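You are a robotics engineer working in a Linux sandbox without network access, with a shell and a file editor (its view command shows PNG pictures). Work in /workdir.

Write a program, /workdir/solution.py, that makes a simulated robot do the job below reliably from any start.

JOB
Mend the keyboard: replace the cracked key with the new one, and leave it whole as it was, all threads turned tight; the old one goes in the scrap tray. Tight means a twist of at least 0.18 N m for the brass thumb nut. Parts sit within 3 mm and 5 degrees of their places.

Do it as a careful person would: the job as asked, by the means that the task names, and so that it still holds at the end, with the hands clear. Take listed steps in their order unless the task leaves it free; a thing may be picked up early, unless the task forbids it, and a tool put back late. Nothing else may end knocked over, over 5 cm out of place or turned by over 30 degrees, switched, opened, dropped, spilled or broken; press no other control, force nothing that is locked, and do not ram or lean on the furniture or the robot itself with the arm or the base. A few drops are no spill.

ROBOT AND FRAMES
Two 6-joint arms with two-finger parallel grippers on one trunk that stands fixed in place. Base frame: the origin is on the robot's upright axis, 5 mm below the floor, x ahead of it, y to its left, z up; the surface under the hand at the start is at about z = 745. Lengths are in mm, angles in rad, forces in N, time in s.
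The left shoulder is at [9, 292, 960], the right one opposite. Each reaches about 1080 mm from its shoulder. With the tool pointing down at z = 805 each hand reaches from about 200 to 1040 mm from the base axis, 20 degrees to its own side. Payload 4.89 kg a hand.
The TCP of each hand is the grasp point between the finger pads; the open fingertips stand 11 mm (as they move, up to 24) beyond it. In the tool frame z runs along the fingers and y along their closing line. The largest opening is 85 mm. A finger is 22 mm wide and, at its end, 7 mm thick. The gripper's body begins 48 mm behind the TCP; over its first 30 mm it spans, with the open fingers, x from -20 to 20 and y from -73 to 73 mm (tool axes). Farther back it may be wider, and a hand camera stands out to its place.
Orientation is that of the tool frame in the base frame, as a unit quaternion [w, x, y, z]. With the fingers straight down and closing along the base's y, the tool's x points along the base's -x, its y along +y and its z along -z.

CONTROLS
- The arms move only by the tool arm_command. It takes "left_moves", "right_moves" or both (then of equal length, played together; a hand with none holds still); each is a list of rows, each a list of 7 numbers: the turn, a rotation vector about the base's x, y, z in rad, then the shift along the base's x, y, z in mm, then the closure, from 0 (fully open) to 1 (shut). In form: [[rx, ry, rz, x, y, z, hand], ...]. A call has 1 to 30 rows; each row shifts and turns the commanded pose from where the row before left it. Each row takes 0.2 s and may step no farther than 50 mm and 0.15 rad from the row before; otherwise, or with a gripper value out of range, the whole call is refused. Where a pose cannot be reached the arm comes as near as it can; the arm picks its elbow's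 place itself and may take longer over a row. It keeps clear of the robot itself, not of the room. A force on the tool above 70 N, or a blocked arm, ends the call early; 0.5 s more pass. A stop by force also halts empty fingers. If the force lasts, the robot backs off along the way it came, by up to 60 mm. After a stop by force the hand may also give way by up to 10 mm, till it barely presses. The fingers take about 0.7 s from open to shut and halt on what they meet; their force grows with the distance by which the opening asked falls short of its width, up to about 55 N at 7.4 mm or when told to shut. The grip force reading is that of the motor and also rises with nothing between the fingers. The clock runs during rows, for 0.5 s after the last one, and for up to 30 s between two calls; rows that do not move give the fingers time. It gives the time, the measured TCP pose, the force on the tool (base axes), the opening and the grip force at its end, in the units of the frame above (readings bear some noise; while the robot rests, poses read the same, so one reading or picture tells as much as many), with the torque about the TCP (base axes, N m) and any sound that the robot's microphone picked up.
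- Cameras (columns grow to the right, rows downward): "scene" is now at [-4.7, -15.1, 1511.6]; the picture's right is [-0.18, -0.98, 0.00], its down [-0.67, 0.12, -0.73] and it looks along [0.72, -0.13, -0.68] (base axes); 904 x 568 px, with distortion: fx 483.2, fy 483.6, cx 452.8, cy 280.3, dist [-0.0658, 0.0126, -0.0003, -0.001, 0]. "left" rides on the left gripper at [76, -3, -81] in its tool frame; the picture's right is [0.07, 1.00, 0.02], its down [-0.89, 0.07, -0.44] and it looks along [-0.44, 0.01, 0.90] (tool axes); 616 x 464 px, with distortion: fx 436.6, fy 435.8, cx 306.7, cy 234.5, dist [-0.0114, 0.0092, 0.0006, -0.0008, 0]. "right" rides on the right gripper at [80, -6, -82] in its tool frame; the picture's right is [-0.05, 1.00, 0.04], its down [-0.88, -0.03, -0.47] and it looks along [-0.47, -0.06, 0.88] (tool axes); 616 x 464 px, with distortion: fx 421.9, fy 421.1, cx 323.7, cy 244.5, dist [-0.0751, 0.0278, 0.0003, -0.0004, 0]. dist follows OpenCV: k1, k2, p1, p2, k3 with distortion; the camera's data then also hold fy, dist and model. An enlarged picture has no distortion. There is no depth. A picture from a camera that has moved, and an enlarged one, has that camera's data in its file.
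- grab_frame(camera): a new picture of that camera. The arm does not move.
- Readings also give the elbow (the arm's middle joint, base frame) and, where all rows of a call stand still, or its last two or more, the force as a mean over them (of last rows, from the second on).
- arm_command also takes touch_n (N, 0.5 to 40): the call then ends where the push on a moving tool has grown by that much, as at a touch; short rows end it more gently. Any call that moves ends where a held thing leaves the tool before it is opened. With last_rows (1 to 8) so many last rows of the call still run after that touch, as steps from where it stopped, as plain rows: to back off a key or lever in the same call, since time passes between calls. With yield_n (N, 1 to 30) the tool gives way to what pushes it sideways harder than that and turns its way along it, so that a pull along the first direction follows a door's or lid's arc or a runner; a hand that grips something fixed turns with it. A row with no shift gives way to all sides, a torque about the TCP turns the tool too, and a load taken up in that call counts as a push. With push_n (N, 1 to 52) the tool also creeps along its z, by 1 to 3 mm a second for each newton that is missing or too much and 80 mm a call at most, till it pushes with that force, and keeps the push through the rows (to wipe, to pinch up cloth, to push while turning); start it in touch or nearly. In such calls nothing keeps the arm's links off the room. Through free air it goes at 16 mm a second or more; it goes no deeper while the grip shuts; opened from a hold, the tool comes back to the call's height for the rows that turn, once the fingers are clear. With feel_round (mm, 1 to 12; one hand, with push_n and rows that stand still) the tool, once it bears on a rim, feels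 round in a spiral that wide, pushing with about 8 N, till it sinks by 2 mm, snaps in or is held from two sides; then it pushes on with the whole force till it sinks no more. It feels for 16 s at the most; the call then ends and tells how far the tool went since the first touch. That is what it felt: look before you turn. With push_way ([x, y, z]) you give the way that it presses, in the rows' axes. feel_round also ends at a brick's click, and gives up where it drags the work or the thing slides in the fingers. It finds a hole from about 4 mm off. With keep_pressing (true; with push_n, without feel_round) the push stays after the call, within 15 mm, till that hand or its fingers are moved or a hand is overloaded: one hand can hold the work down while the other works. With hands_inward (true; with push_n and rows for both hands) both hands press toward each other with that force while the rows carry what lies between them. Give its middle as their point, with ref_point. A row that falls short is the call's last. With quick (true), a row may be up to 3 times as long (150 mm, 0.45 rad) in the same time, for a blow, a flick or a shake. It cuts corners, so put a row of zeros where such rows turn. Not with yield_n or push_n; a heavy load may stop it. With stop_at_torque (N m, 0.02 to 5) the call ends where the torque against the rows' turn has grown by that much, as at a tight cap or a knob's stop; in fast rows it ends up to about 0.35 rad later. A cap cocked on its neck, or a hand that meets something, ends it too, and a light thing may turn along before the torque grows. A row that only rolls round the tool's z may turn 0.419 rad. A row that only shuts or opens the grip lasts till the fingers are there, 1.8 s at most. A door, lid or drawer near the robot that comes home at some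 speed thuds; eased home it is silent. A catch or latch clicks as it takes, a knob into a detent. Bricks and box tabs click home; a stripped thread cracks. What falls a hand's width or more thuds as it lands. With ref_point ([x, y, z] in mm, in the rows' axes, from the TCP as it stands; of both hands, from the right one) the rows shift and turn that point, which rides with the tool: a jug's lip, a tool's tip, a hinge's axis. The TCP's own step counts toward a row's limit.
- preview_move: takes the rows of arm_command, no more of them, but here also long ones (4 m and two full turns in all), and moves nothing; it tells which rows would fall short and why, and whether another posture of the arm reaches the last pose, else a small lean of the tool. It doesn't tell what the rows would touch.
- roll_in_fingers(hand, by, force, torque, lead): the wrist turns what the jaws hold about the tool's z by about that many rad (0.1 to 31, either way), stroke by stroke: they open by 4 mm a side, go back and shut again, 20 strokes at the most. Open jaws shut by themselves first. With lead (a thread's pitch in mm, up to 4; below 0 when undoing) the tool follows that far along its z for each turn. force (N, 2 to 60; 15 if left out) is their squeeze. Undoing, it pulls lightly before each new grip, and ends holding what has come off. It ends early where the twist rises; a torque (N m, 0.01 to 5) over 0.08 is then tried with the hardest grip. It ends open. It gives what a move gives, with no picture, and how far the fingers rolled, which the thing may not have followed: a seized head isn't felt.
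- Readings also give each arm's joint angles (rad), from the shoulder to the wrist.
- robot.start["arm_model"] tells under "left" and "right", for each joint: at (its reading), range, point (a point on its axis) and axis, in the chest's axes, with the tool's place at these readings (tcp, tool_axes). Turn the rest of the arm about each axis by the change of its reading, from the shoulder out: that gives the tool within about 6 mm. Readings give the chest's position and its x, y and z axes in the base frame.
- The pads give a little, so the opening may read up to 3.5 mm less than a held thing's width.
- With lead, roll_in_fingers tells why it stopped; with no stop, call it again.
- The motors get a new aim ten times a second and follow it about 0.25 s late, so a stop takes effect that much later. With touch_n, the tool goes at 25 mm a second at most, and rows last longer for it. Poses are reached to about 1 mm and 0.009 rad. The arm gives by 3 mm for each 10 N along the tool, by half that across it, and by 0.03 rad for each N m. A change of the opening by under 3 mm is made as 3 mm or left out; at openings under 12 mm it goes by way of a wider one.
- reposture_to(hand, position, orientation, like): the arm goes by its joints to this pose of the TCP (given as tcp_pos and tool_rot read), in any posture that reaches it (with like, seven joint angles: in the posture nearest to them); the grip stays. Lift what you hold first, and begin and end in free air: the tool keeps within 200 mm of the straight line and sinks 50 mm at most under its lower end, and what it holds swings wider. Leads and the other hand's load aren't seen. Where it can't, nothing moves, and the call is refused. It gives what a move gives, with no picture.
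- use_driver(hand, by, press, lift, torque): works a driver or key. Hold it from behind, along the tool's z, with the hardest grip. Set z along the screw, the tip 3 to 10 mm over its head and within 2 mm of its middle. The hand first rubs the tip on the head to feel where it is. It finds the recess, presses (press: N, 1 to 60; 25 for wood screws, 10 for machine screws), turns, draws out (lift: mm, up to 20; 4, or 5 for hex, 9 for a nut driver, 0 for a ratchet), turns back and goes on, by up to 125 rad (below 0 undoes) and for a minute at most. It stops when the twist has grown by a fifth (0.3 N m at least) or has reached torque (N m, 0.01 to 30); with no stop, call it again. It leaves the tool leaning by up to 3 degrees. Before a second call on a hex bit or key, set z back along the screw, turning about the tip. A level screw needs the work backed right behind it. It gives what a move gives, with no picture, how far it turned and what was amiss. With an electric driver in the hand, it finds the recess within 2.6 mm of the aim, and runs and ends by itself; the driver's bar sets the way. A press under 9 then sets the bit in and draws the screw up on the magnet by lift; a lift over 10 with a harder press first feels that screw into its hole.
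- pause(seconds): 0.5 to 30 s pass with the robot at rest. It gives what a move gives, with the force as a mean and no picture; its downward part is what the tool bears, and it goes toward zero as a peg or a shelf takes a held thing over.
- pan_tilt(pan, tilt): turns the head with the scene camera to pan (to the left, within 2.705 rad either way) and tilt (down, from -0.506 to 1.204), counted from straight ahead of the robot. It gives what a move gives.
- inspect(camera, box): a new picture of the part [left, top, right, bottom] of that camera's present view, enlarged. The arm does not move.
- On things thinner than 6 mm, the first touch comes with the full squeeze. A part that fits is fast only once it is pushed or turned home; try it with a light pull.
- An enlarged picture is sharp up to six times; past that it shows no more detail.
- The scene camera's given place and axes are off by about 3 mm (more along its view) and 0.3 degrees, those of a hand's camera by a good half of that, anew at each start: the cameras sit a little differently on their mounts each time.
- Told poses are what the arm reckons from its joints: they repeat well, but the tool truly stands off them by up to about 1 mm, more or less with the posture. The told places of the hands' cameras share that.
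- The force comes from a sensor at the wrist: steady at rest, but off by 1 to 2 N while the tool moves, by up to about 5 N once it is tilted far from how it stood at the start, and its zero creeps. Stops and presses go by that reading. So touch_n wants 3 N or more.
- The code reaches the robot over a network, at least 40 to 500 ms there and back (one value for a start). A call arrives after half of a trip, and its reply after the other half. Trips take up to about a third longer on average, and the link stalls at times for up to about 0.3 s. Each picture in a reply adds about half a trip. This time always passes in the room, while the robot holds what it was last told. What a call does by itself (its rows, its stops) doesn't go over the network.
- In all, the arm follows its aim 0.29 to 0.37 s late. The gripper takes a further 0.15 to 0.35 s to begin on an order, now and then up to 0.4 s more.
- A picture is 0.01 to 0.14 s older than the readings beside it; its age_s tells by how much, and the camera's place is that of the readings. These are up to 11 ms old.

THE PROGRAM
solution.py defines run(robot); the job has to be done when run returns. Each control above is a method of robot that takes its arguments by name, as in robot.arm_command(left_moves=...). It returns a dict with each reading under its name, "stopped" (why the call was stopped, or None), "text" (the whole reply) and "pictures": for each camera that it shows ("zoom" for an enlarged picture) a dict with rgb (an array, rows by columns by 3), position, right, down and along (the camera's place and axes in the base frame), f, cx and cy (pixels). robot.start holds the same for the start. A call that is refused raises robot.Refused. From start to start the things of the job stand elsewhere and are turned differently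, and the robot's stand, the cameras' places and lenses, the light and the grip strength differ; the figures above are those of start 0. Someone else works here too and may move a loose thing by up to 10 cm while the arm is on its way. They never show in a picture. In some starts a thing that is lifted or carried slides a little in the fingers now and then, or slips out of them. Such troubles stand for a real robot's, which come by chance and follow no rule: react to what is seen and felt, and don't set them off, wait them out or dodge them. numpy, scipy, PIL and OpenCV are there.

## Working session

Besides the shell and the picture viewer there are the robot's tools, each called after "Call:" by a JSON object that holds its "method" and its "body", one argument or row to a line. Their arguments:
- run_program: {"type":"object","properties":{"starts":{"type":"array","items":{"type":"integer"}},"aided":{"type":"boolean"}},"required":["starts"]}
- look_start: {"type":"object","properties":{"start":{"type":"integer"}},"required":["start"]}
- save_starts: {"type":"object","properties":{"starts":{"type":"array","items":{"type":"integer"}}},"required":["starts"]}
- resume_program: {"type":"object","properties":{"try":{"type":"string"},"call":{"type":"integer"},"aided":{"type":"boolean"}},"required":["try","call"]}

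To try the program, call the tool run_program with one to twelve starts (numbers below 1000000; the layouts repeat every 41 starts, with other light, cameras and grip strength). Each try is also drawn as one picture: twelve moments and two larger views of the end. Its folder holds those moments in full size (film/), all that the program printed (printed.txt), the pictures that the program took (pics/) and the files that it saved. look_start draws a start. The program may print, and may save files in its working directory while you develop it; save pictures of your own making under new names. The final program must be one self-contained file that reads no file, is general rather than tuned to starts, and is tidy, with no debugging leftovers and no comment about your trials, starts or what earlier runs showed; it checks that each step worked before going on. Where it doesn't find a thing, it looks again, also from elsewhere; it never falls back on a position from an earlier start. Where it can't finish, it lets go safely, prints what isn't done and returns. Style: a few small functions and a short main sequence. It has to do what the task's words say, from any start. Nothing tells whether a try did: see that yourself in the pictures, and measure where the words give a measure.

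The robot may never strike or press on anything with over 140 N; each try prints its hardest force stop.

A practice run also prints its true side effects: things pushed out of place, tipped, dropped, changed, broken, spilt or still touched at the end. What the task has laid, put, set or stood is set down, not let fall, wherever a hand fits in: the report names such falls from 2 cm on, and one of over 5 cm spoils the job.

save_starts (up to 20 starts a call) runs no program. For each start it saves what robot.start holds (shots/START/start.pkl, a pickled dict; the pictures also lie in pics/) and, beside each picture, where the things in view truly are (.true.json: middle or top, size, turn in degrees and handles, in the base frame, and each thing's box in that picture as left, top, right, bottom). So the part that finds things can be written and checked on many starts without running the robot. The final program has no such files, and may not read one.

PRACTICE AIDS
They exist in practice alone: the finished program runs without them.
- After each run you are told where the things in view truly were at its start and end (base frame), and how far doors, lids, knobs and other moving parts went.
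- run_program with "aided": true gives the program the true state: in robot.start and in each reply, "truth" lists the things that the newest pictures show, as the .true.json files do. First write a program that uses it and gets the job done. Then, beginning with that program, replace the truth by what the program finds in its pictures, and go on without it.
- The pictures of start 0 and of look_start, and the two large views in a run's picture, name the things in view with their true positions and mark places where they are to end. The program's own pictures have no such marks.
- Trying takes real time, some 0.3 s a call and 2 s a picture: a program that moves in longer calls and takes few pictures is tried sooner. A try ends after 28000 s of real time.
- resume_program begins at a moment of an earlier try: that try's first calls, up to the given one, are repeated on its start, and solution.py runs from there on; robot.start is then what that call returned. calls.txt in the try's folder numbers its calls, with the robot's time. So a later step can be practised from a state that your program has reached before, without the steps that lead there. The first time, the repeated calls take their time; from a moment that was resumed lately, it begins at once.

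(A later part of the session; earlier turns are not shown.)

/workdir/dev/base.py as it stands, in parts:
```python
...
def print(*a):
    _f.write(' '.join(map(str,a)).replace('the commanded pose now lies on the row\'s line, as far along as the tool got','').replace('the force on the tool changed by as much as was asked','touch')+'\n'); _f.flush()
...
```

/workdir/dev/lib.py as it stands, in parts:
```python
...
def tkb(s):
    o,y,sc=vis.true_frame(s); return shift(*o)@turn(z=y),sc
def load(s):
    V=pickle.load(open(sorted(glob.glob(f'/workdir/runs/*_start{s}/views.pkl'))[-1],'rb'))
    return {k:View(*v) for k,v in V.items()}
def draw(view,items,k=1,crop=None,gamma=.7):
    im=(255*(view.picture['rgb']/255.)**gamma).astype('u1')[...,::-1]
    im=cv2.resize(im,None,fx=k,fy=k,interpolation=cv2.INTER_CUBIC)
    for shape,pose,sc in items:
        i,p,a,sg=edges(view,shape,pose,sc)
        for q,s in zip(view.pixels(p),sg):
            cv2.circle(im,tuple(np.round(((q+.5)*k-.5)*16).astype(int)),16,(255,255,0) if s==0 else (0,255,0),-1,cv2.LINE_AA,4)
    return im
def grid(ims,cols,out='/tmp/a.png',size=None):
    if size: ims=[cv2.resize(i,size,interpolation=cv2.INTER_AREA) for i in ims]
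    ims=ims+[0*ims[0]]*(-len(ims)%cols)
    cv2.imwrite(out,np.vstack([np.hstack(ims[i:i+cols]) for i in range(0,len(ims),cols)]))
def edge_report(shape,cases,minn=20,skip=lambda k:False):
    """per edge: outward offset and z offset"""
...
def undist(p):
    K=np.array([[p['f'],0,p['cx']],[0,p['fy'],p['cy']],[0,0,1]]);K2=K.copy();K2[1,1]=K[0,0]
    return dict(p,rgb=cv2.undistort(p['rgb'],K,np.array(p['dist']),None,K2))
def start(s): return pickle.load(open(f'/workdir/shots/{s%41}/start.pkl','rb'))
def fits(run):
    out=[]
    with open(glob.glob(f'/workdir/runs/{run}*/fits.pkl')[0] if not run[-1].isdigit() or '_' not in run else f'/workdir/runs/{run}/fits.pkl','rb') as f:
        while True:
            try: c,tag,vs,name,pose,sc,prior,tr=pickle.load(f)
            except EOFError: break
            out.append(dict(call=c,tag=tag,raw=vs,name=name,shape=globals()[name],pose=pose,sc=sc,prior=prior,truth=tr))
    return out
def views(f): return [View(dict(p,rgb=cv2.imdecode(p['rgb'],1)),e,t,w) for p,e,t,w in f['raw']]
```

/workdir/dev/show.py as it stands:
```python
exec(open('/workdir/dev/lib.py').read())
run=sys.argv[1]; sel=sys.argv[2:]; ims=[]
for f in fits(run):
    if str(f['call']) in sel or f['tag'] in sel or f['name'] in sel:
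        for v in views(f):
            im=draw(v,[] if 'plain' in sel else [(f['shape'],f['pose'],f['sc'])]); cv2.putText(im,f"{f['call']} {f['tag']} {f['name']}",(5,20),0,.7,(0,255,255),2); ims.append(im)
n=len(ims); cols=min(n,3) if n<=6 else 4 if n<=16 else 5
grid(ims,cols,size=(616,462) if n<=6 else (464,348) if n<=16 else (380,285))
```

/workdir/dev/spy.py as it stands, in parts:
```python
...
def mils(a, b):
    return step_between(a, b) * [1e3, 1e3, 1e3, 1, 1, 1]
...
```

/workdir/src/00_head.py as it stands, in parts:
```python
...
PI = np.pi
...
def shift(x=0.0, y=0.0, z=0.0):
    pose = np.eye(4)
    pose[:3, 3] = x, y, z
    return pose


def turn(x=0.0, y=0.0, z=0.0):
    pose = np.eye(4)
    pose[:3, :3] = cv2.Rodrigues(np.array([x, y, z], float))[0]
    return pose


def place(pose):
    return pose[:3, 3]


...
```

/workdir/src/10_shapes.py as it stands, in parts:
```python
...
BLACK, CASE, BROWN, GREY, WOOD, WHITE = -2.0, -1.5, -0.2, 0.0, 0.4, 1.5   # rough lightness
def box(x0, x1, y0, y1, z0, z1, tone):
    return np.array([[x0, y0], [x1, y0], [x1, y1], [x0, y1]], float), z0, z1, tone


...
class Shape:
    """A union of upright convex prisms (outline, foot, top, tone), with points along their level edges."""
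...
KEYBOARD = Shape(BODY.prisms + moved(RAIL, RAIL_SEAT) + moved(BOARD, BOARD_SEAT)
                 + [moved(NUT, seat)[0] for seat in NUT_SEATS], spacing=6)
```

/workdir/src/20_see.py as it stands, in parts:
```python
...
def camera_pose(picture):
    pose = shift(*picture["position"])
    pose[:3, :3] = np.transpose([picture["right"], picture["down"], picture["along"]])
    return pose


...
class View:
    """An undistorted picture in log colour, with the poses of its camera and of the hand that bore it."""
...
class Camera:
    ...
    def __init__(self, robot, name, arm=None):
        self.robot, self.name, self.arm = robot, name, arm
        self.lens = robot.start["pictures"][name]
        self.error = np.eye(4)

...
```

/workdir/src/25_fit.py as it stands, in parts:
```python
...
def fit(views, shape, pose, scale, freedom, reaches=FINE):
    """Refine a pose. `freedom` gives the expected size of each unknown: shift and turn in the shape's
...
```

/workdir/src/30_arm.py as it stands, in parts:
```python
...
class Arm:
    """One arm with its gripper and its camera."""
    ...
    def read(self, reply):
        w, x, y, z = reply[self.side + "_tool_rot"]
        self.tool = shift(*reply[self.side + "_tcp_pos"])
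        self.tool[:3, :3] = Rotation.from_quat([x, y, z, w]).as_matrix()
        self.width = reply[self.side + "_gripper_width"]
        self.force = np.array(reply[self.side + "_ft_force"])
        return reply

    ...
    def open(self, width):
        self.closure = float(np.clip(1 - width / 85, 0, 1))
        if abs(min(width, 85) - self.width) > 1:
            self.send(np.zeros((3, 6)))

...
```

Call:
{"method": "run_program", "body": {
  "starts": [5],
  "aided": true
}}

```text
start 5: the program ran to its end; ended at 639 s after 171 calls; force stops 0; side effects: none; picture: runs/010_start5/film.png
truly, at the start (base frame, mm): c piano key middle [562.0, 151.0, 784.0], turned -77.0 degrees; c sharp piano key middle [590.0, 148.0, 785.0], turned -77.0 degrees; new key middle [607.0, -84.0, 753.0], turned -84.0 degrees; d sharp piano key middle [596.0, 120.0, 785.0], turned -77.0 degrees; e piano key middle [572.0, 104.0, 784.0], turned -77.0 degrees; f piano key middle [578.0, 81.0, 784.0], turned -77.0 degrees; f sharp piano key middle [605.0, 78.0, 785.0], turned -77.0 degrees; g piano key middle [583.0, 58.0, 784.0], turned -77.0 degrees; g sharp piano key middle [611.0, 52.0, 785.0], turned -77.0 degrees; a piano key middle [588.0, 34.0, 784.0], turned -77.0 degrees; a sharp piano key middle [617.0, 25.0, 785.0], turned -77.0 degrees; b piano key middle [593.0, 11.0, 784.0], turned -77.0 degrees; key stop rail middle [653.0, 98.0, 799.0], turned -77.0 degrees; name board middle [559.0, 77.0, 816.0], turned -77.0 degrees; brass thumb nut middle [631.0, 198.0, 813.0], turned -77.0 degrees; brass thumb nut middle [676.0, -2.0, 813.0], turned -77.0 degrees
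truly, at the end (base frame, mm): c piano key middle [562.0, 151.0, 784.0], turned -77.0 degrees; c sharp piano key middle [590.0, 148.0, 785.0], turned -77.0 degrees; new key middle [607.0, -84.0, 753.0], turned -84.0 degrees; d sharp piano key middle [596.0, 120.0, 785.0], turned -77.0 degrees; e piano key middle [572.0, 104.0, 784.0], turned -77.0 degrees; f piano key middle [578.0, 81.0, 784.0], turned -77.0 degrees; f sharp piano key middle [605.0, 78.0, 785.0], turned -77.0 degrees; g piano key middle [583.0, 58.0, 784.0], turned -77.0 degrees; g sharp piano key middle [611.0, 52.0, 785.0], turned -77.0 degrees; a piano key middle [588.0, 34.0, 784.0], turned -77.0 degrees; a sharp piano key middle [617.0, 25.0, 785.0], turned -77.0 degrees; b piano key middle [593.0, 11.0, 784.0], turned -77.0 degrees; key stop rail middle [549.0, 380.0, 744.0], turned -78.0 degrees; name board middle [428.0, 347.0, 761.0], turned -77.0 degrees; brass thumb nut middle [391.0, 237.0, 745.0], turned 103.0 degrees; brass thumb nut middle [496.0, 334.0, 745.0], turned 103.0 degrees
Not done: the right arm's way was blocked
```

```bash
cd /workdir; grep -v travel runs/010_start5/log.txt | cut -c1-170
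```

```text
   5     7 scene keyboard [652.7  95.6 802. ] -1.353 1.028 0.683
  17    30 calibrate right 6 [652.3  98.  798.4] -1.351 1.017 0.548 [0.6 3.  3.7 0.5 0.9 3.2]
  30    56 calibrate left 6 [653.1  97.6 799.5] -1.354 1.030 0.667 [-1.1 -3.  -0.6  2.5 -0.7 -1.6]
  31    56 scene error [ 2.2 -2.6  1.6  0.3  4.   1.9]
  31    56 == bring name board left lean [-0. -0.  0.] to [-293.4 -164.9  -15.3]
  35    70 look 0.75 0.54 [ 0.   0.   4.5 -0.   0.   0.2] [-0.1 -0.5 -0. ]
  35    70 confirm name board 0.650 moved [ 0.   0.  -0.9  1.   0.5 -1.7] ERR [ 1.1  0.5 -1.2] tilt 0
  38    76 lower 0.100 [-0.4  0.7 -0.5] 18.600
  39    78 grip name board 8.400 8.243
  43    83 look 0.00 0.00 [ 0.   0.  -0.6  2.1  0.   0.6] [-0. -0.  0.]
  43    83 confirm name board 0.830 moved [ 5.2 -0.8  0.  -2.9  0.9 -3.3] ERR [-2.1  0.9 -0.7] tilt 1
  46    91 lower 5.200 [-0.4  0.3  0.3] 8.000
  50    95 look 0.00 0.00 [ 0.  0.  0.  0.  0. -0.] [0. 0. 0.]
  50    95 confirm name board 0.820 moved [13.7  0.  -1.3 -0.4 -0.8 -1. ] ERR [-1.8  0.8 -1. ] tilt 0
  50    95 == bring thumb nut left lean [ 0. -0.  0.] to [-192.8 -226.7  -47.2]
  54   102 look 0.80 0.75 [ 0.   0.   0.3  0.  -0.7 -0.1] [-0.2 -0.9 -0. ]
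  54   102 confirm thumb nut 0.760 moved [ 0.   0.  -0.  -0.   0.   0.4] ERR [0.2 0.  0.3] tilt 0
  55   106 lower -0.400 [-0.3  0.5 -0.1] 35.000
  56   173 roll None [630.9, 197.6, 836.9] 37.600 {'fingers rolled': -14.835}
  57   236 roll None [631.7, 197.5, 839.2] 37.600 {'fingers rolled': -12.566}
  58   284 roll it has come off its thread and is still held [631.2, 197.5, 846.7] 24.700 {'fingers rolled': -9.425}
  59   285 grip thumb nut 24.700 24.730
  63   290 look 0.58 0.78 [ 0.   0.   1.6  0.8 -0.7 -0. ] [ 0.7 -1.4  0. ]
  63   290 confirm thumb nut 0.730 moved [ 0.2 15.5  0.  -0.1  0.1 -3.7] ERR [-0.7 -0.2  0.4] tilt 1
  65   298 lower 6.400 [-0.1  0.4  0.6] 24.700
  69   302 look 0.51 0.72 [ 0.   0.   2.7  0.9 -1.8 -0.1] [1.6 1.4 0. ]
  69   302 confirm thumb nut 0.490 moved [ 4.5 -1.2 -0.3 -0.3 -1.4 -2.2] ERR [-0.5 -2.1 -2.1] tilt 0
  69   302 == bring thumb nut left lean [ 0. -0.  0.] to [-264.9 -103.   -47.2]
  73   308 look 0.76 0.78 [ 0.   0.  -0.8 -0.7 -0.1 -0.5] [-1.3 -0.9 -0. ]
  73   308 confirm thumb nut 0.780 moved [ 0.   0.   0.  -0.7  0.7  0.1] ERR [-0.3 -0.3  0. ] tilt 0
  77   314 lower -0.100 [0.4 0.2 0.5] 33.400
  78   382 roll None [675.6, -1.8, 835.3] 37.600 {'fingers rolled': -14.486}
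  79   446 roll None [675.1, -1.8, 837.5] 37.600 {'fingers rolled': -12.566}
  80   493 roll it has come off its thread and is still held [675.5, -1.8, 843.9] 24.700 {'fingers rolled': -9.425}
  81   495 grip thumb nut 24.700 24.730
  85   500 look 0.00 0.00 [0. 0. 0. 0. 0. 0.] [0. 0. 0.]
  85   500 confirm thumb nut 0.730 moved [-0.1 20.8  0.  -0.2 -0.6 -3.2] ERR [-0.7 -0.8  0.9] tilt 1
  89   508 lower 7.200 [-0.1 -0.2  1.4] 24.700
  93   513 look 0.00 0.84 [0. 0. 0. 0. 0. 0.] [-0.3 -0.7  0. ]
  93   513 confirm thumb nut 0.670 moved [ 8.1  8.3  0.2 -0.7 -0.6  2.4] ERR [-1.  -1.   2.5] tilt 0
  93   513 == bring stop rail left lean [-0. -0.  0.] to [-299.8  -41.2  -49.3]
  97   519 look 0.72 0.74 [ 0.   0.  -2.2  0.  -0.9 -0.3] [-0.4 -0.5  0. ]
  97   519 confirm stop rail 0.740 moved [ 0.   0.   0.1 -0.2  0.2 -0.1] ERR [0.2 0.2 0.3] tilt 0
  99   524 lower -0.000 [ 0.3 -0.2  0.2] 33.400
 100   526 grip stop rail 24.300 24.730
 104   531 look 0.00 0.00 [ 0.  0.  0.  0.  0. -0.] [0. 0. 0.]
 104   531 confirm stop rail 0.880 moved [-1.4 -5.7 -1.9 -1.3  0.3 -3.3] ERR [-0.9  0.7 -0.5] tilt 0
 108   540 lower 6.100 [-0.7  0.4  0.3] 24.300
 112   545 look 0.00 0.00 [ 0.  0.  0.  0.  0. -0.] [0. 0. 0.]
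 112   545 confirm stop rail 0.780 moved [-14.9  -3.3  -6.9   0.5  -0.2   0.2] ERR [-1.1 -0.6  0.2] tilt 0
 115   549 spotted scrap tray [ 671.5 -249.9  767.8] 0.069 0.581
 119   560 located scrap tray [ 674.5 -250.7  763.7] 0.070 0.469 no truth
 119   560 == bring cracked key right lean [-0. -0.  0.] to [338.3 -43.  -27.3]
 123   568 look 0.70 0.60 [ 0.   0.   5.7  0.9  0.3 -3.2] [-0.   0.3 -0. ]
 123   568 confirm cracked key 0.710 moved [ 0.   0.   2.8 -0.   0.4 -0.5] no truth
 127   575 lower -0.400 [ 0.6 -0.2 -0.3] 22.800
 128   577 grip cracked key 13.300 13.189
 132   583 look 0.00 0.56 [ 0.  0. -0.  0.  0.  0.] [ 0.2 -1.3  0. ]
 132   583 confirm cracked key 0.580 moved [-0.4 14.9 -6.6 -5.4  0.1  7. ] no truth
 134   583 look 0.00 0.63 [0. 0. 0. 0. 0. 0.] [-0.6 -1.3 -0. ]
 134   583 confirm scrap tray 0.390 moved [ 0.   0.   6.5  1.4 -1.8 -0.1] no truth
 138   592 lower 14.200 [ 0.   0.5 -1.1] 13.300
 138   592 !! TROUBLE something is in the way of the cracked key
 143   598 look 0.47 0.64 [ 0.   0.   5.5  0.6  1.9 -1.9] [-2.9 -0.5  0. ]
 143   598 confirm cracked key 0.530 moved [ 0.2 10.   3.   3.   0.2 -3.9] no truth
 145   603 lower 7.500 [0.4 0.7 0.6] 13.300
 149   606 look 0.45 0.66 [ 0.   0.   5.7  0.8  1.2 -2.2] [-1.9 -0.6  0. ]
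 149   606 confirm cracked key 0.670 moved [-17.3   5.   -4.8   2.1  -0.6   0.6] no truth
 149   606 == bring cracked key right lean [-0. -0.  0.] to [356.  -44.1 -27.2]
 153   610 look 0.47 0.65 [ 0.   0.   6.   0.8  1.5 -2. ] [-2.3 -0.7 -0. ]
 153   610 confirm cracked key 0.670 moved [-0.  -0.   0.1  0.3 -0.1  0.2] no truth
 155   614 lower -0.300 [0.  0.2 0.3] 22.000
 156   616 grip cracked key 13.300 13.189
 160   622 look 0.00 0.55 [ 0.  0. -0.  0.  0.  0.] [ 0.1 -1.2 -0. ]
 160   622 confirm cracked key 0.540 moved [ 0.5 19.9 -6.2 -4.9  0.1  3.9] no truth
 162   622 look 0.00 0.63 [0. 0. 0. 0. 0. 0.] [-0.6 -1.3 -0. ]
 162   622 confirm scrap tray 0.430 moved [ 0.   0.  -3.2  1.9 -0.4  0.1] no truth
 165   629 lower 15.200 [ 0.4  0.5 -0.8] 13.300
 165   629 !! TROUBLE something is in the way of the cracked key
 168   634    STOP stopped in row 6 (right hand): the held thing left the tool; the commanded pose is now the measured one
 171   639 END cpu 23.051
```

```bash
cd /workdir; python3 dev/show.py 010 17 132 143 | tail -1; cat > /tmp/t.py <<'E'
exec(open('/workdir/dev/lib.py').read())
T,sc=tkb(5)
for f in fits('010')[:2]:
    for trial in range(2):
        vs=views(f)
        for v in vs: v.eye=camera_pose(v.picture)
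        P,S=(T,sc)
        for k in range(1+2*trial):
            P,S,q=fit(vs,KEYBOARD,P,S,[5,5,5,0,0,.05,.05,2,2,2,.004,.004,.004])
        print(round(q,2),mils(T,P),round(S/sc,3),mils(np.eye(4),inv(camera_pose(vs[0].picture))@vs[0].eye))
    for v in vs:
        P2,S2,q=fit([v],KEYBOARD,P,S,[5,5,5,.02,.02,.05]); print('   ',round(q,2),mils(P@shift(0,-70),P2@shift(0,-70)))
E
python3 /tmp/t.py
```

```text
0.55 [ 0.    0.    0.22 -0.92  0.07 -0.74] 0.991 [0.67 2.98 3.   0.55 0.93 3.25]
0.55 [ 0.    0.   -1.75 -0.96 -0.08 -0.78] 0.99 [0.56 2.68 5.12 0.55 0.87 3.52]
    0.54 [-3.52  4.71  0.11  0.78  0.95  0.38]
    0.66 [ 1.7   5.23  1.64 -0.13 -0.13  0.06]
    0.53 [ 9.32 -0.95  3.   -0.52  0.18  0.92]
    0.54 [ 5.39 10.8   0.92  0.3   0.41 -0.84]
    0.54 [ 8.62  3.31 -2.53  0.65 -0.38  1.17]
    0.65 [-7.24  2.66 -0.6  -0.07 -0.   -0.21]
0.67 [ 0.    0.   -2.38 -0.09 -0.36  0.28] 1.003 [-0.97 -2.92 -1.1   2.46 -0.69 -1.56]
0.67 [ 0.    0.   -2.19 -0.06 -0.34  0.29] 1.004 [-1.   -2.99 -1.35  2.49 -0.69 -1.7 ]
    0.73 [ 0.04  6.11  0.14  0.01 -0.06 -0.55]
    0.75 [-2.36 21.76 -0.6  -0.07  0.12  0.32]
    0.67 [-12.64   6.2   -0.46  -0.37  -0.94  -1.47]
    0.68 [-4.59 -5.55 -2.36  0.16 -0.08 -0.09]
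    0.69 [-2.27  4.   -1.07  0.2  -0.   -0.03]
    0.71 [-1.07  3.03 -4.14 -0.11  0.06 -0.09]
```

View /tmp/a.png

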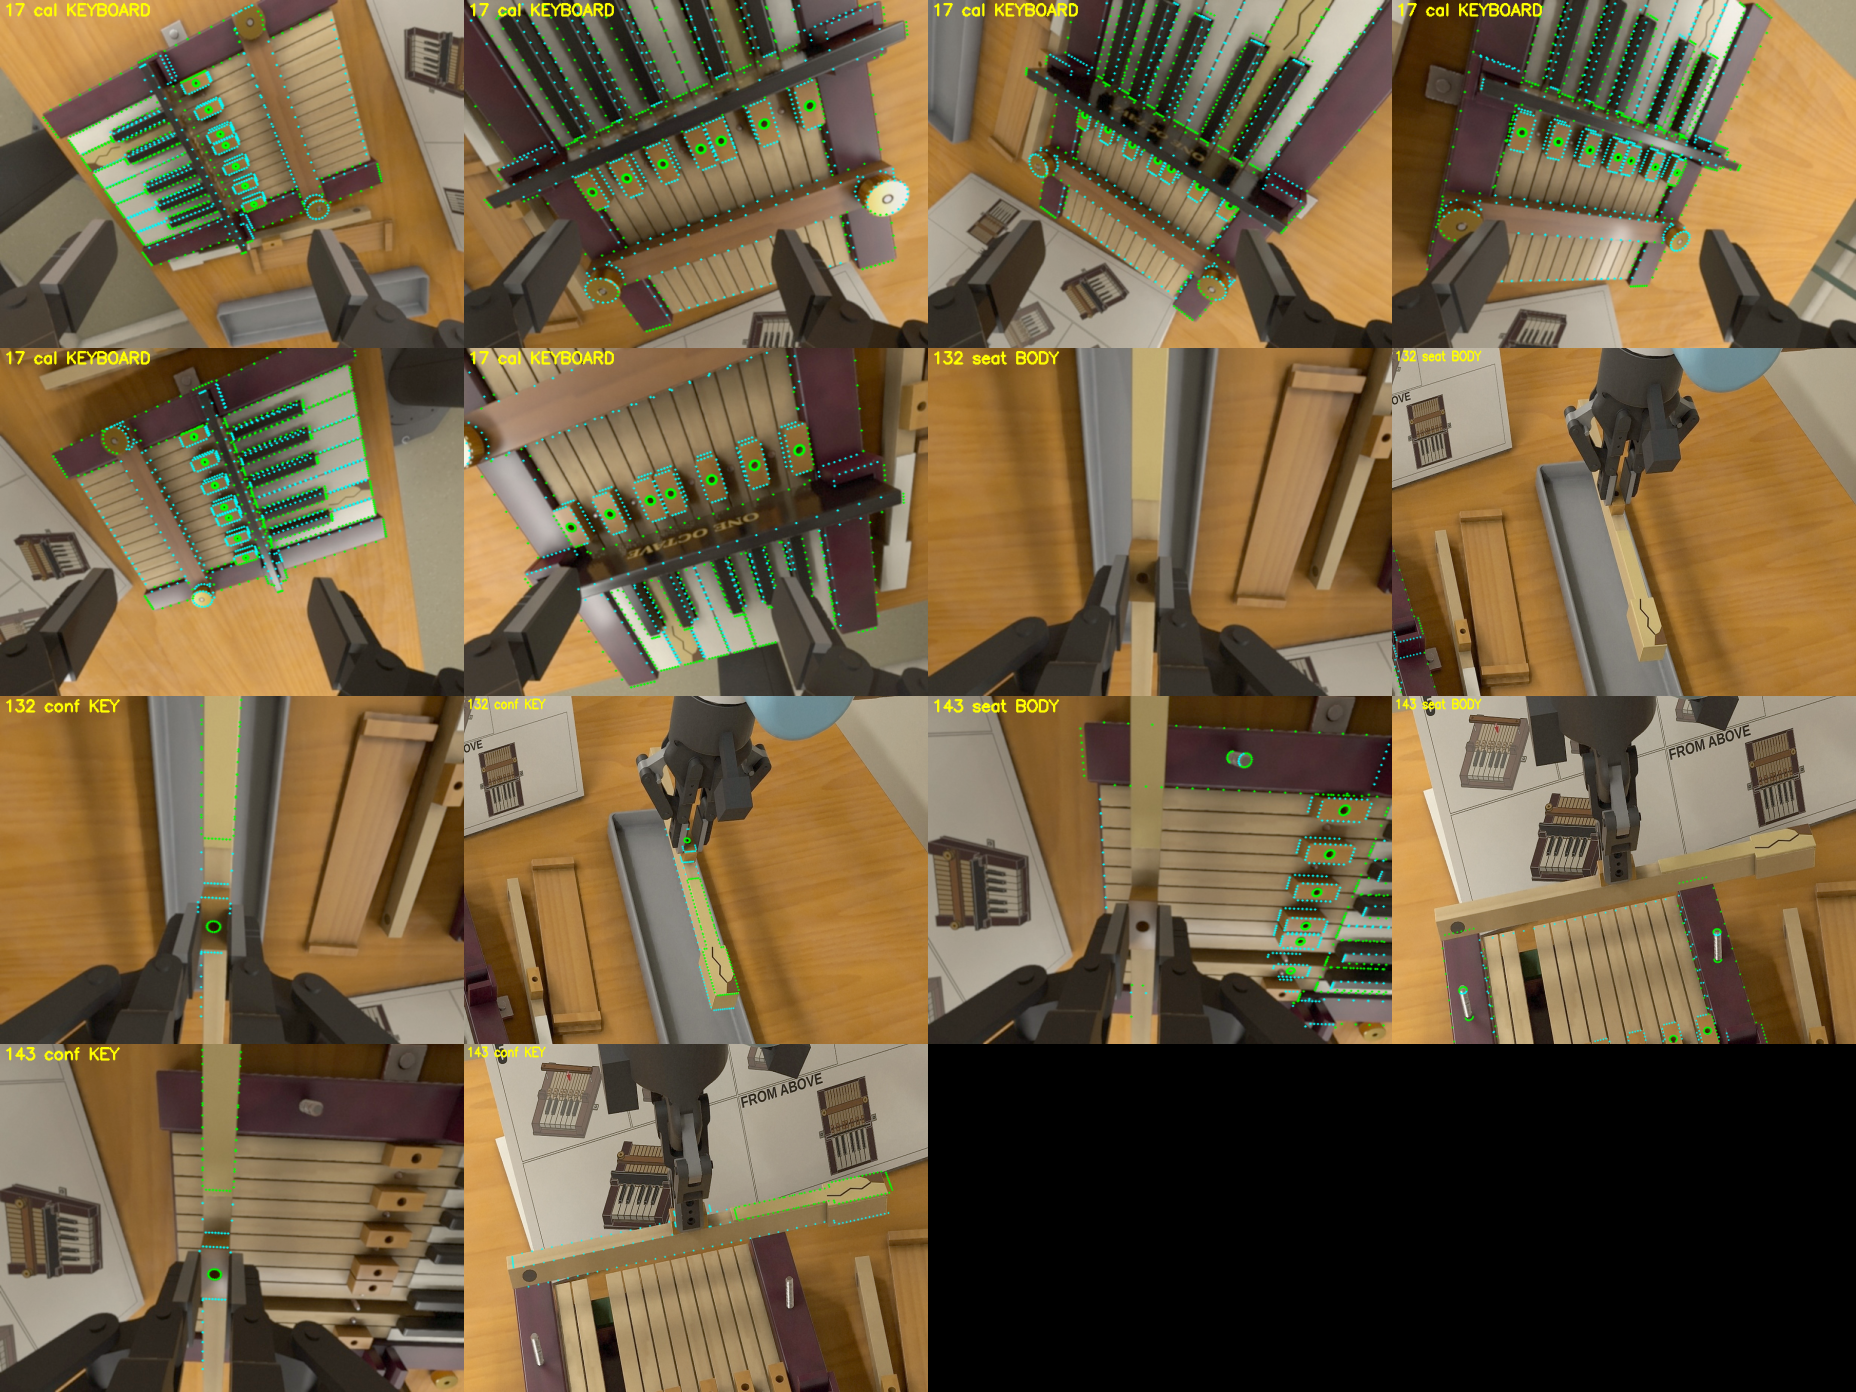

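```bash
cd /workdir; cat > /tmp/t.py <<'E'
exec(open('/workdir/dev/lib.py').read())
sets=[[v for k,v in load(s).items() if v.tool is not None] for s in (2,4,7,9,11,16)]+[views(f) for f in fits('010')[:2]]
TIPS=Shape([box(-11,11,*sorted([s*a,s*b]),-26.5,11,t) for s in (-1,1) for a,b,t in ((42.5,45.5,-1.2),(45.5,49.5,BLACK))],spacing=3)
cases=[];ims=[]
for vs in sets:
    M=[inv(v.tool)@camera_pose(v.picture) for v in vs]
    print(np.abs([mils(M[0],m) for m in M]).max(0),[v.width for v in vs][:6],end=' ')
    own=[View(v.picture,M[0]) for v in vs]
    P,S,q=fit(own,TIPS,np.eye(4),1,[0]*7+[2,2,3],(3,2,1.5,1,.7))
    print(round(q,2),place(inv(M[0])@own[0].eye))
    cases+=[(v,P,S) for v in own]
    im=draw(own[-1],[(TIPS,P,S)],2); ims.append(np.hstack([im[560:,:420],im[560:,-420:]]))
edge_report(TIPS,cases); grid(ims[:6],2)
E
python3 /tmp/t.py
```

```text
[0. 0. 0. 0. 0. 0.] [85.3, 85.3, 85.3, 85.3, 85.3, 85.3] 0.56 [ 1.29 -1.27 -1.61]
[0. 0. 0. 0. 0. 0.] [85.2, 85.2, 85.2, 85.2, 85.2, 85.2] 0.64 [ 1.09 -0.77 -1.54]
[0. 0. 0. 0. 0. 0.] [85.2, 85.2, 85.2, 85.2, 85.2, 85.2] 0.45 [ 1.42 -0.76 -1.16]
[0. 0. 0. 0. 0. 0.] [85.1, 85.1, 85.1, 85.1, 85.1, 85.1] 0.38 [ 0.26  1.01 -0.24]
[0. 0. 0. 0. 0. 0.] [85.2, 85.2, 85.2, 85.2, 85.2, 85.2] 0.46 [ 1.01 -1.62 -1.29]
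[0. 0. 0. 0. 0. 0.] [85.1, 85.1, 85.1, 85.1, 85.1, 85.1] 0.71 [ 0.34  0.33 -1.86]
[4.06 3.2  2.31 0.37 0.47 0.58] [85.1, 85.1, 85.1, 85.1, 85.1, 85.1] 0.45 [ 0.04  0.48 -0.55]
[4.4  5.56 2.02 0.34 0.47 0.45] [85.1, 85.1, 85.1, 85.1, 85.1, 85.1] 0.38 [0.25 1.44 2.22]
0 y0=-45.5 z-26.5 q0.6 | x1=10.5 z-26.1 q0.2 | x1=11.2 z10.8 q0.2 | y1=-43.3 z-25.5 q0.3 | y1=-42.8 z11.6 q0.2 | x0=-10.9 z-26.4 q0.2
1 y0=-48.4 z-28.9 q0.2 | x1=10.8 z-26.3 q0.4 | x1=10.1 z12.4 q0.1 | y1=-45.5 z-26.5 q0.6 | x0=-6.8 z-29.5 q0.5
2 y0=39.7 z-31.2 q0.3 | y0=42.2 z10.1 q0.3 | x1=10.8 z-26.3 q0.5 | x1=9.8 z12.4 q0.2 | y1=45.5 z-26.5 q0.4 | x0=-5.5 z-30.3 q0.5
3 y0=45.5 z-26.5 q0.4 | x1=11.2 z-26.7 q0.6 | x1=10.1 z12.1 q0.1 | y1=54.4 z-20.8 q0.2 | x0=-9.5 z-28.0 q0.2
```

View /tmp/a.png

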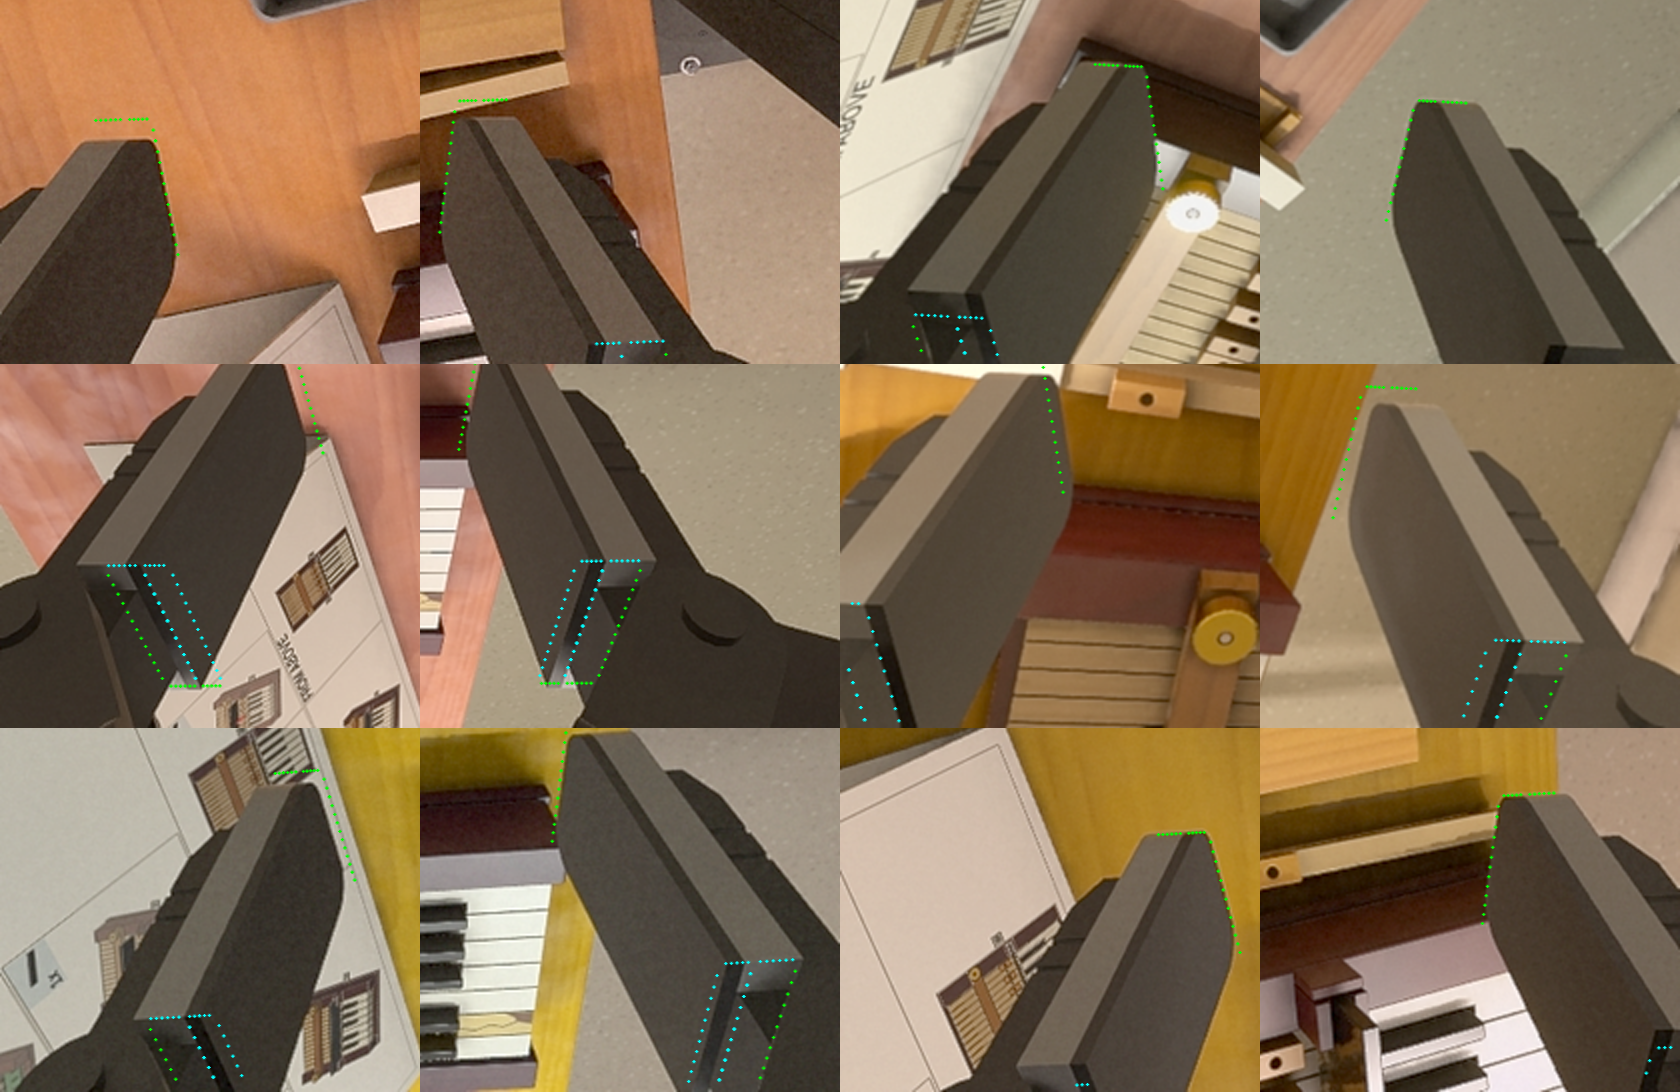

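```bash
cd /workdir; cat > /tmp/t.py <<'E'
exec(open('/workdir/dev/lib.py').read())
cal=pickle.load(open('/tmp/cal.pkl','rb'))
sets=[[v for k,v in load(s).items() if v.tool is not None] for s in cal]
TIPS=Shape([box(-10,26.5,y,y+7.5,-11,11,-.9) for y in (-50,42.5)],spacing=3)
cases=[];ims=[]
for vs,s in zip(sets,cal):
    M=inv(vs[0].tool)@camera_pose(vs[0].picture)@cal[s][0]
    own=[View(v.picture,M) for v in vs]
    P,S,q=fit(own,TIPS,turn(y=PI/2),1,[0]*7+[2,2,3],(4,3,2,1.5,1,.7,.5))
    print(s,round(q,2),place(cal[s][0]),place(inv(M)@own[0].eye))
    cases+=[(v,P,S) for v in own]
    im=draw(own[-1],[(TIPS,P,S)],2); ims.append(np.hstack([im[560:,:420],im[560:,-420:]]))
edge_report(TIPS,cases); grid(ims[:6],2)
E
python3 /tmp/t.py
```

```text
2 0.46 [ 1.42 -1.51 -0.56] [-1.14  1.5   1.39]
4 0.38 [1.11 1.48 0.75] [-0.49  2.38  2.64]
7 0.5 [2.17 0.27 3.47] [-0.1   0.52 -0.15]
9 0.39 [-1.07  0.8   0.64] [-0.82  1.23  1.93]
11 0.55 [ 1.33 -1.13  0.62] [-0.02  0.49  0.51]
16 0.42 [ 1.63  1.94 -0.63] [1.03 1.32 2.23]
0 y0=-47.9 z13.6 q0.2 | x1=26.4 z-10.9 q0.3 | x1=27.8 z12.6 q0.4 | y1=-42.4 z-10.9 q0.5 | x0=-10.2 z10.7 q0.0
1 y0=42.5 z-11.1 q0.5 | x1=26.4 z-10.9 q0.4 | x1=26.0 z10.4 q0.4 | y1=49.0 z12.2 q0.2 | x0=-8.8 z11.8 q0.0
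```

View /tmp/a.png

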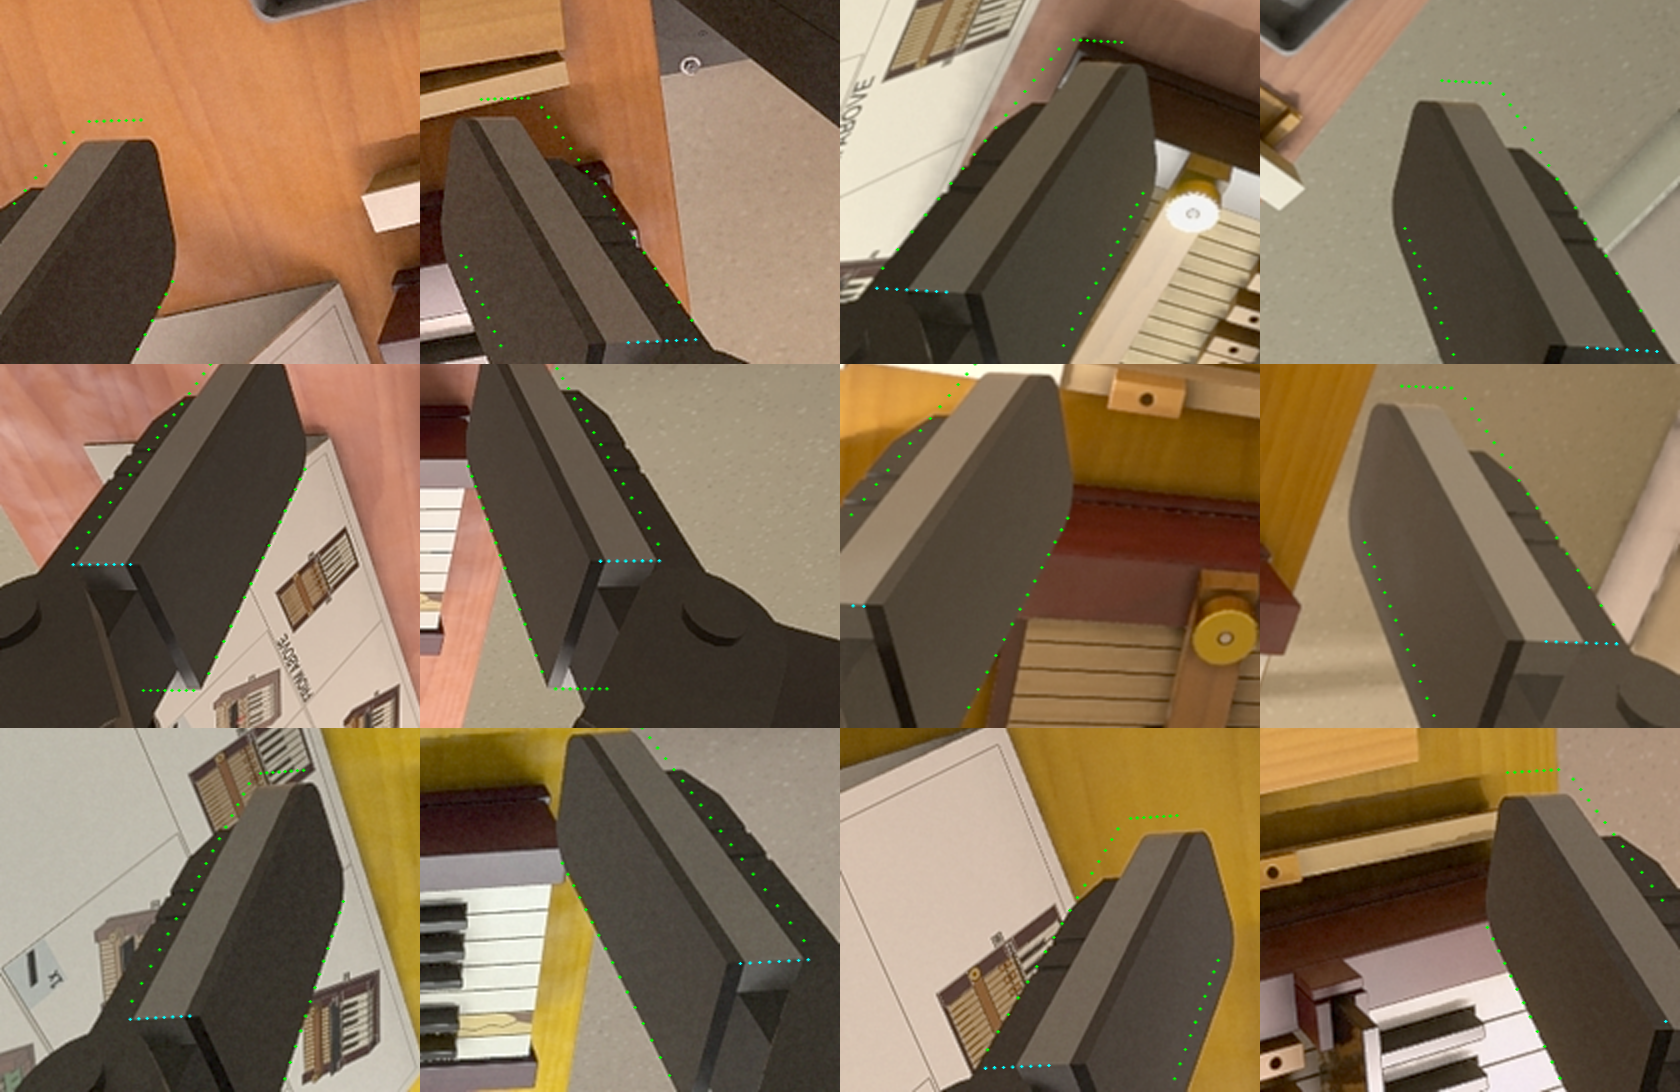

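```bash
cd /workdir; sed -i 's/box(-10,26.5,y,y+7.5,-11,11,-.9) for y in (-50,42.5)/box(-8,26.5,y,y+6.4,-10.5,10.5,-1.) for y in (-48.9,42.5)/; s/(4,3,2,1.5,1,.7,.5))/(2,1.5,1.5,1,.7,.5))/' /tmp/t.py; python3 /tmp/t.py; sed -i 's/\[0\]\*7+\[2,2,3\]/[0]*7+[.0001]/; s/print(s,round/(s,round/' /tmp/t.py;  python3 /tmp/t.py
```

```text
2 0.52 [ 1.42 -1.51 -0.56] [ 0.25  0.01 -2.15]
4 0.54 [1.11 1.48 0.75] [-0.29  0.5  -1.97]
7 0.53 [2.17 0.27 3.47] [-0.11  0.47 -1.07]
9 0.49 [-1.07  0.8   0.64] [ 0.26  0.27 -1.43]
11 0.56 [ 1.33 -1.13  0.62] [-0.09  0.41 -0.42]
16 0.47 [ 1.63  1.94 -0.63] [-0.19  0.32 -1.26]
0 y0=-48.5 z11.8 q0.1 | x1=27.0 z-10.8 q0.4 | x1=27.8 z12.1 q0.5 | y1=-42.5 z-10.5 q0.8 | x0=-6.4 z11.5 q0.4
1 y0=42.5 z-10.5 q0.8 | x1=26.9 z-10.8 q0.4 | x1=25.9 z9.9 q0.6 | y1=49.1 z11.1 q0.1 | x0=-9.7 z9.1 q0.3
0 y0=-48.1 z11.8 q0.0 | x1=26.2 z-10.3 q0.3 | x1=24.5 z8.7 q0.2 | y1=-43.3 z-12.3 q0.4 | x0=-7.1 z11.6 q0.3
1 y0=42.1 z-9.4 q0.5 | x1=26.2 z-10.3 q0.4 | x1=24.9 z9.4 q0.2 | y1=48.7 z11.7 q0.1 | x0=-10.1 z9.5 q0.3
```

View /tmp/a.png

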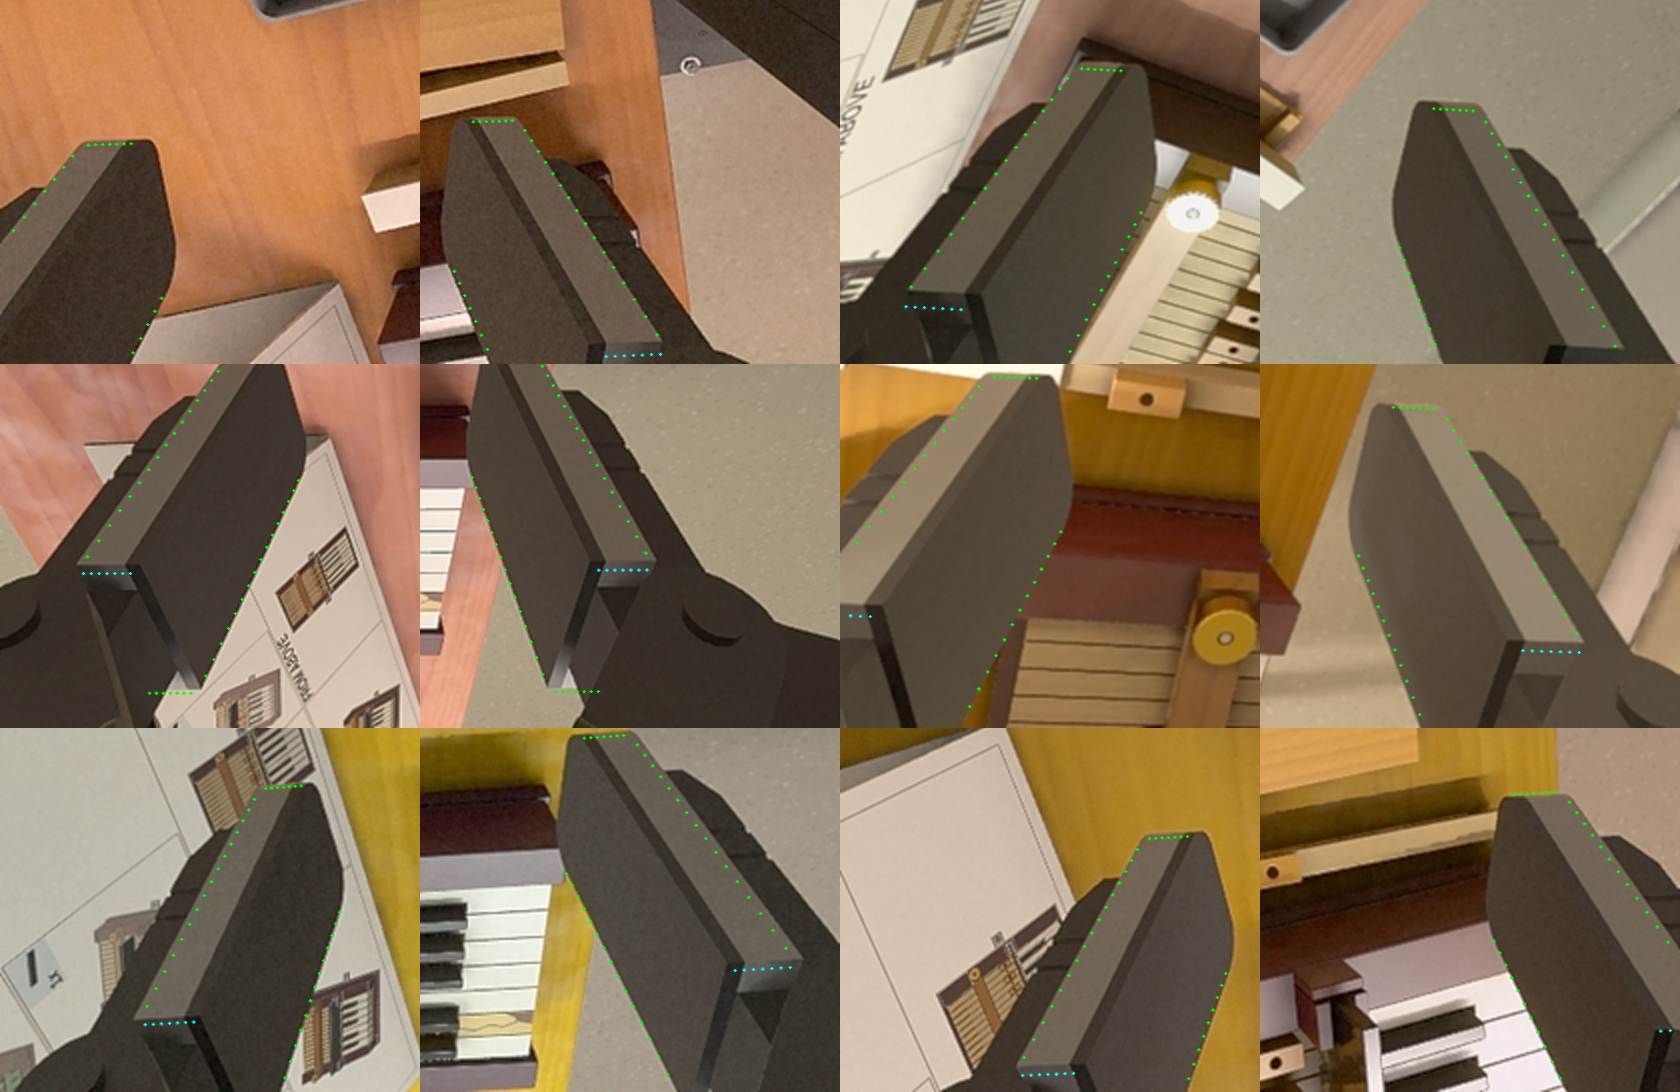

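```bash
cd /workdir; cat > /tmp/t.py <<'E'
exec(open('/workdir/dev/lib.py').read())
cal=pickle.load(open('/tmp/cal.pkl','rb'))
TIPS=Shape([box(-8.7,25.9,y,y+6.2,-11,11,-1.) for y in (-48.7,42.5)],spacing=3)
cases=[]
for s in cal:
    vs=[v for k,v in load(s).items() if v.tool is not None]
    M=inv(vs[0].tool)@camera_pose(vs[0].picture)@cal[s][0]
    for sel in (vs[:6],vs[6:]):
        own=[View(v.picture,M) for v in sel]
        P,S,q=fit(own,TIPS,turn(y=PI/2),1,[0]*7+[1,1,2],(2,1.5,1.5,1,.7,.5))
        print(s,round(q,2),place(cal[s][0]),place(inv(M)@own[0].eye),end='   ')
        cases+=[(v,P,S) for v in own]
    print()
edge_report(TIPS,cases)
Z=[]
for s in range(20):
    class R: start=start(s)
    for side in ('left','right'):
        a=Arm(R,side); p=undist(R.start['pictures'][side]); M=inv(a.tool)@camera_pose(p); v=View(p,M)
        P,S,q=fit([v],TIPS,turn(y=PI/2),1,[0]*7+[2,2,3],(3,3,2,1.5,1.5,1,.7,.5))
        Z.append([q,*place(inv(M)@v.eye)])
Z=np.array(Z);print(np.sort(Z[:,0])*10); Z=Z[Z[:,0]>.55]; print(len(Z),Z.mean(0),Z.std(0))
E
python3 /tmp/t.py
```

```text
2 0.53 [ 1.42 -1.51 -0.56] [ 0.17 -0.03 -0.53]   2 0.42 [ 1.42 -1.51 -0.56] [ 0.16 -0.02 -0.53]   
4 0.5 [1.11 1.48 0.75] [-0.3   0.38 -0.47]   4 0.48 [1.11 1.48 0.75] [-0.28  0.4  -0.47]   
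7 0.53 [2.17 0.27 3.47] [-0.1   0.23  0.38]   7 0.53 [2.17 0.27 3.47] [-0.1   0.23  0.34]   
9 0.46 [-1.07  0.8   0.64] [0.25 0.09 0.17]   9 0.45 [-1.07  0.8   0.64] [0.22 0.07 0.16]   
11 0.55 [ 1.33 -1.13  0.62] [-0.01  0.22  1.07]   11 0.52 [ 1.33 -1.13  0.62] [-0.02  0.22  1.02]   
16 0.49 [ 1.63  1.94 -0.63] [-0.13  0.07  0.29]   16 0.48 [ 1.63  1.94 -0.63] [-0.09 -0.2   0.82]   
0 y0=-48.5 z11.3 q0.1 | x1=25.8 z-11.0 q0.4 | x1=27.4 z12.8 q0.5 | y1=-42.5 z-11.1 q0.8 | x0=-6.7 z11.8 q0.3
1 y0=42.5 z-11.0 q0.8 | x1=25.8 z-10.9 q0.4 | x1=25.4 z10.5 q0.6 | y1=49.0 z10.6 q0.1 | x0=-9.9 z9.5 q0.3
[3.27 3.75 3.81 3.81 3.91 4.02 4.09 4.26 4.3  4.34 4.35 4.49 4.52 4.54 4.57 4.58 4.69 4.73 4.8  4.81 4.82 4.83 4.85 4.91 4.93 4.98 5.11 5.15 5.24 5.25 5.33 5.33 5.36 5.56 5.68 5.69 5.92 5.95 6.24
 7.11]
7 [ 0.6   0.34 -0.51 -0.59] [0.05 1.28 0.85 2.61]
```

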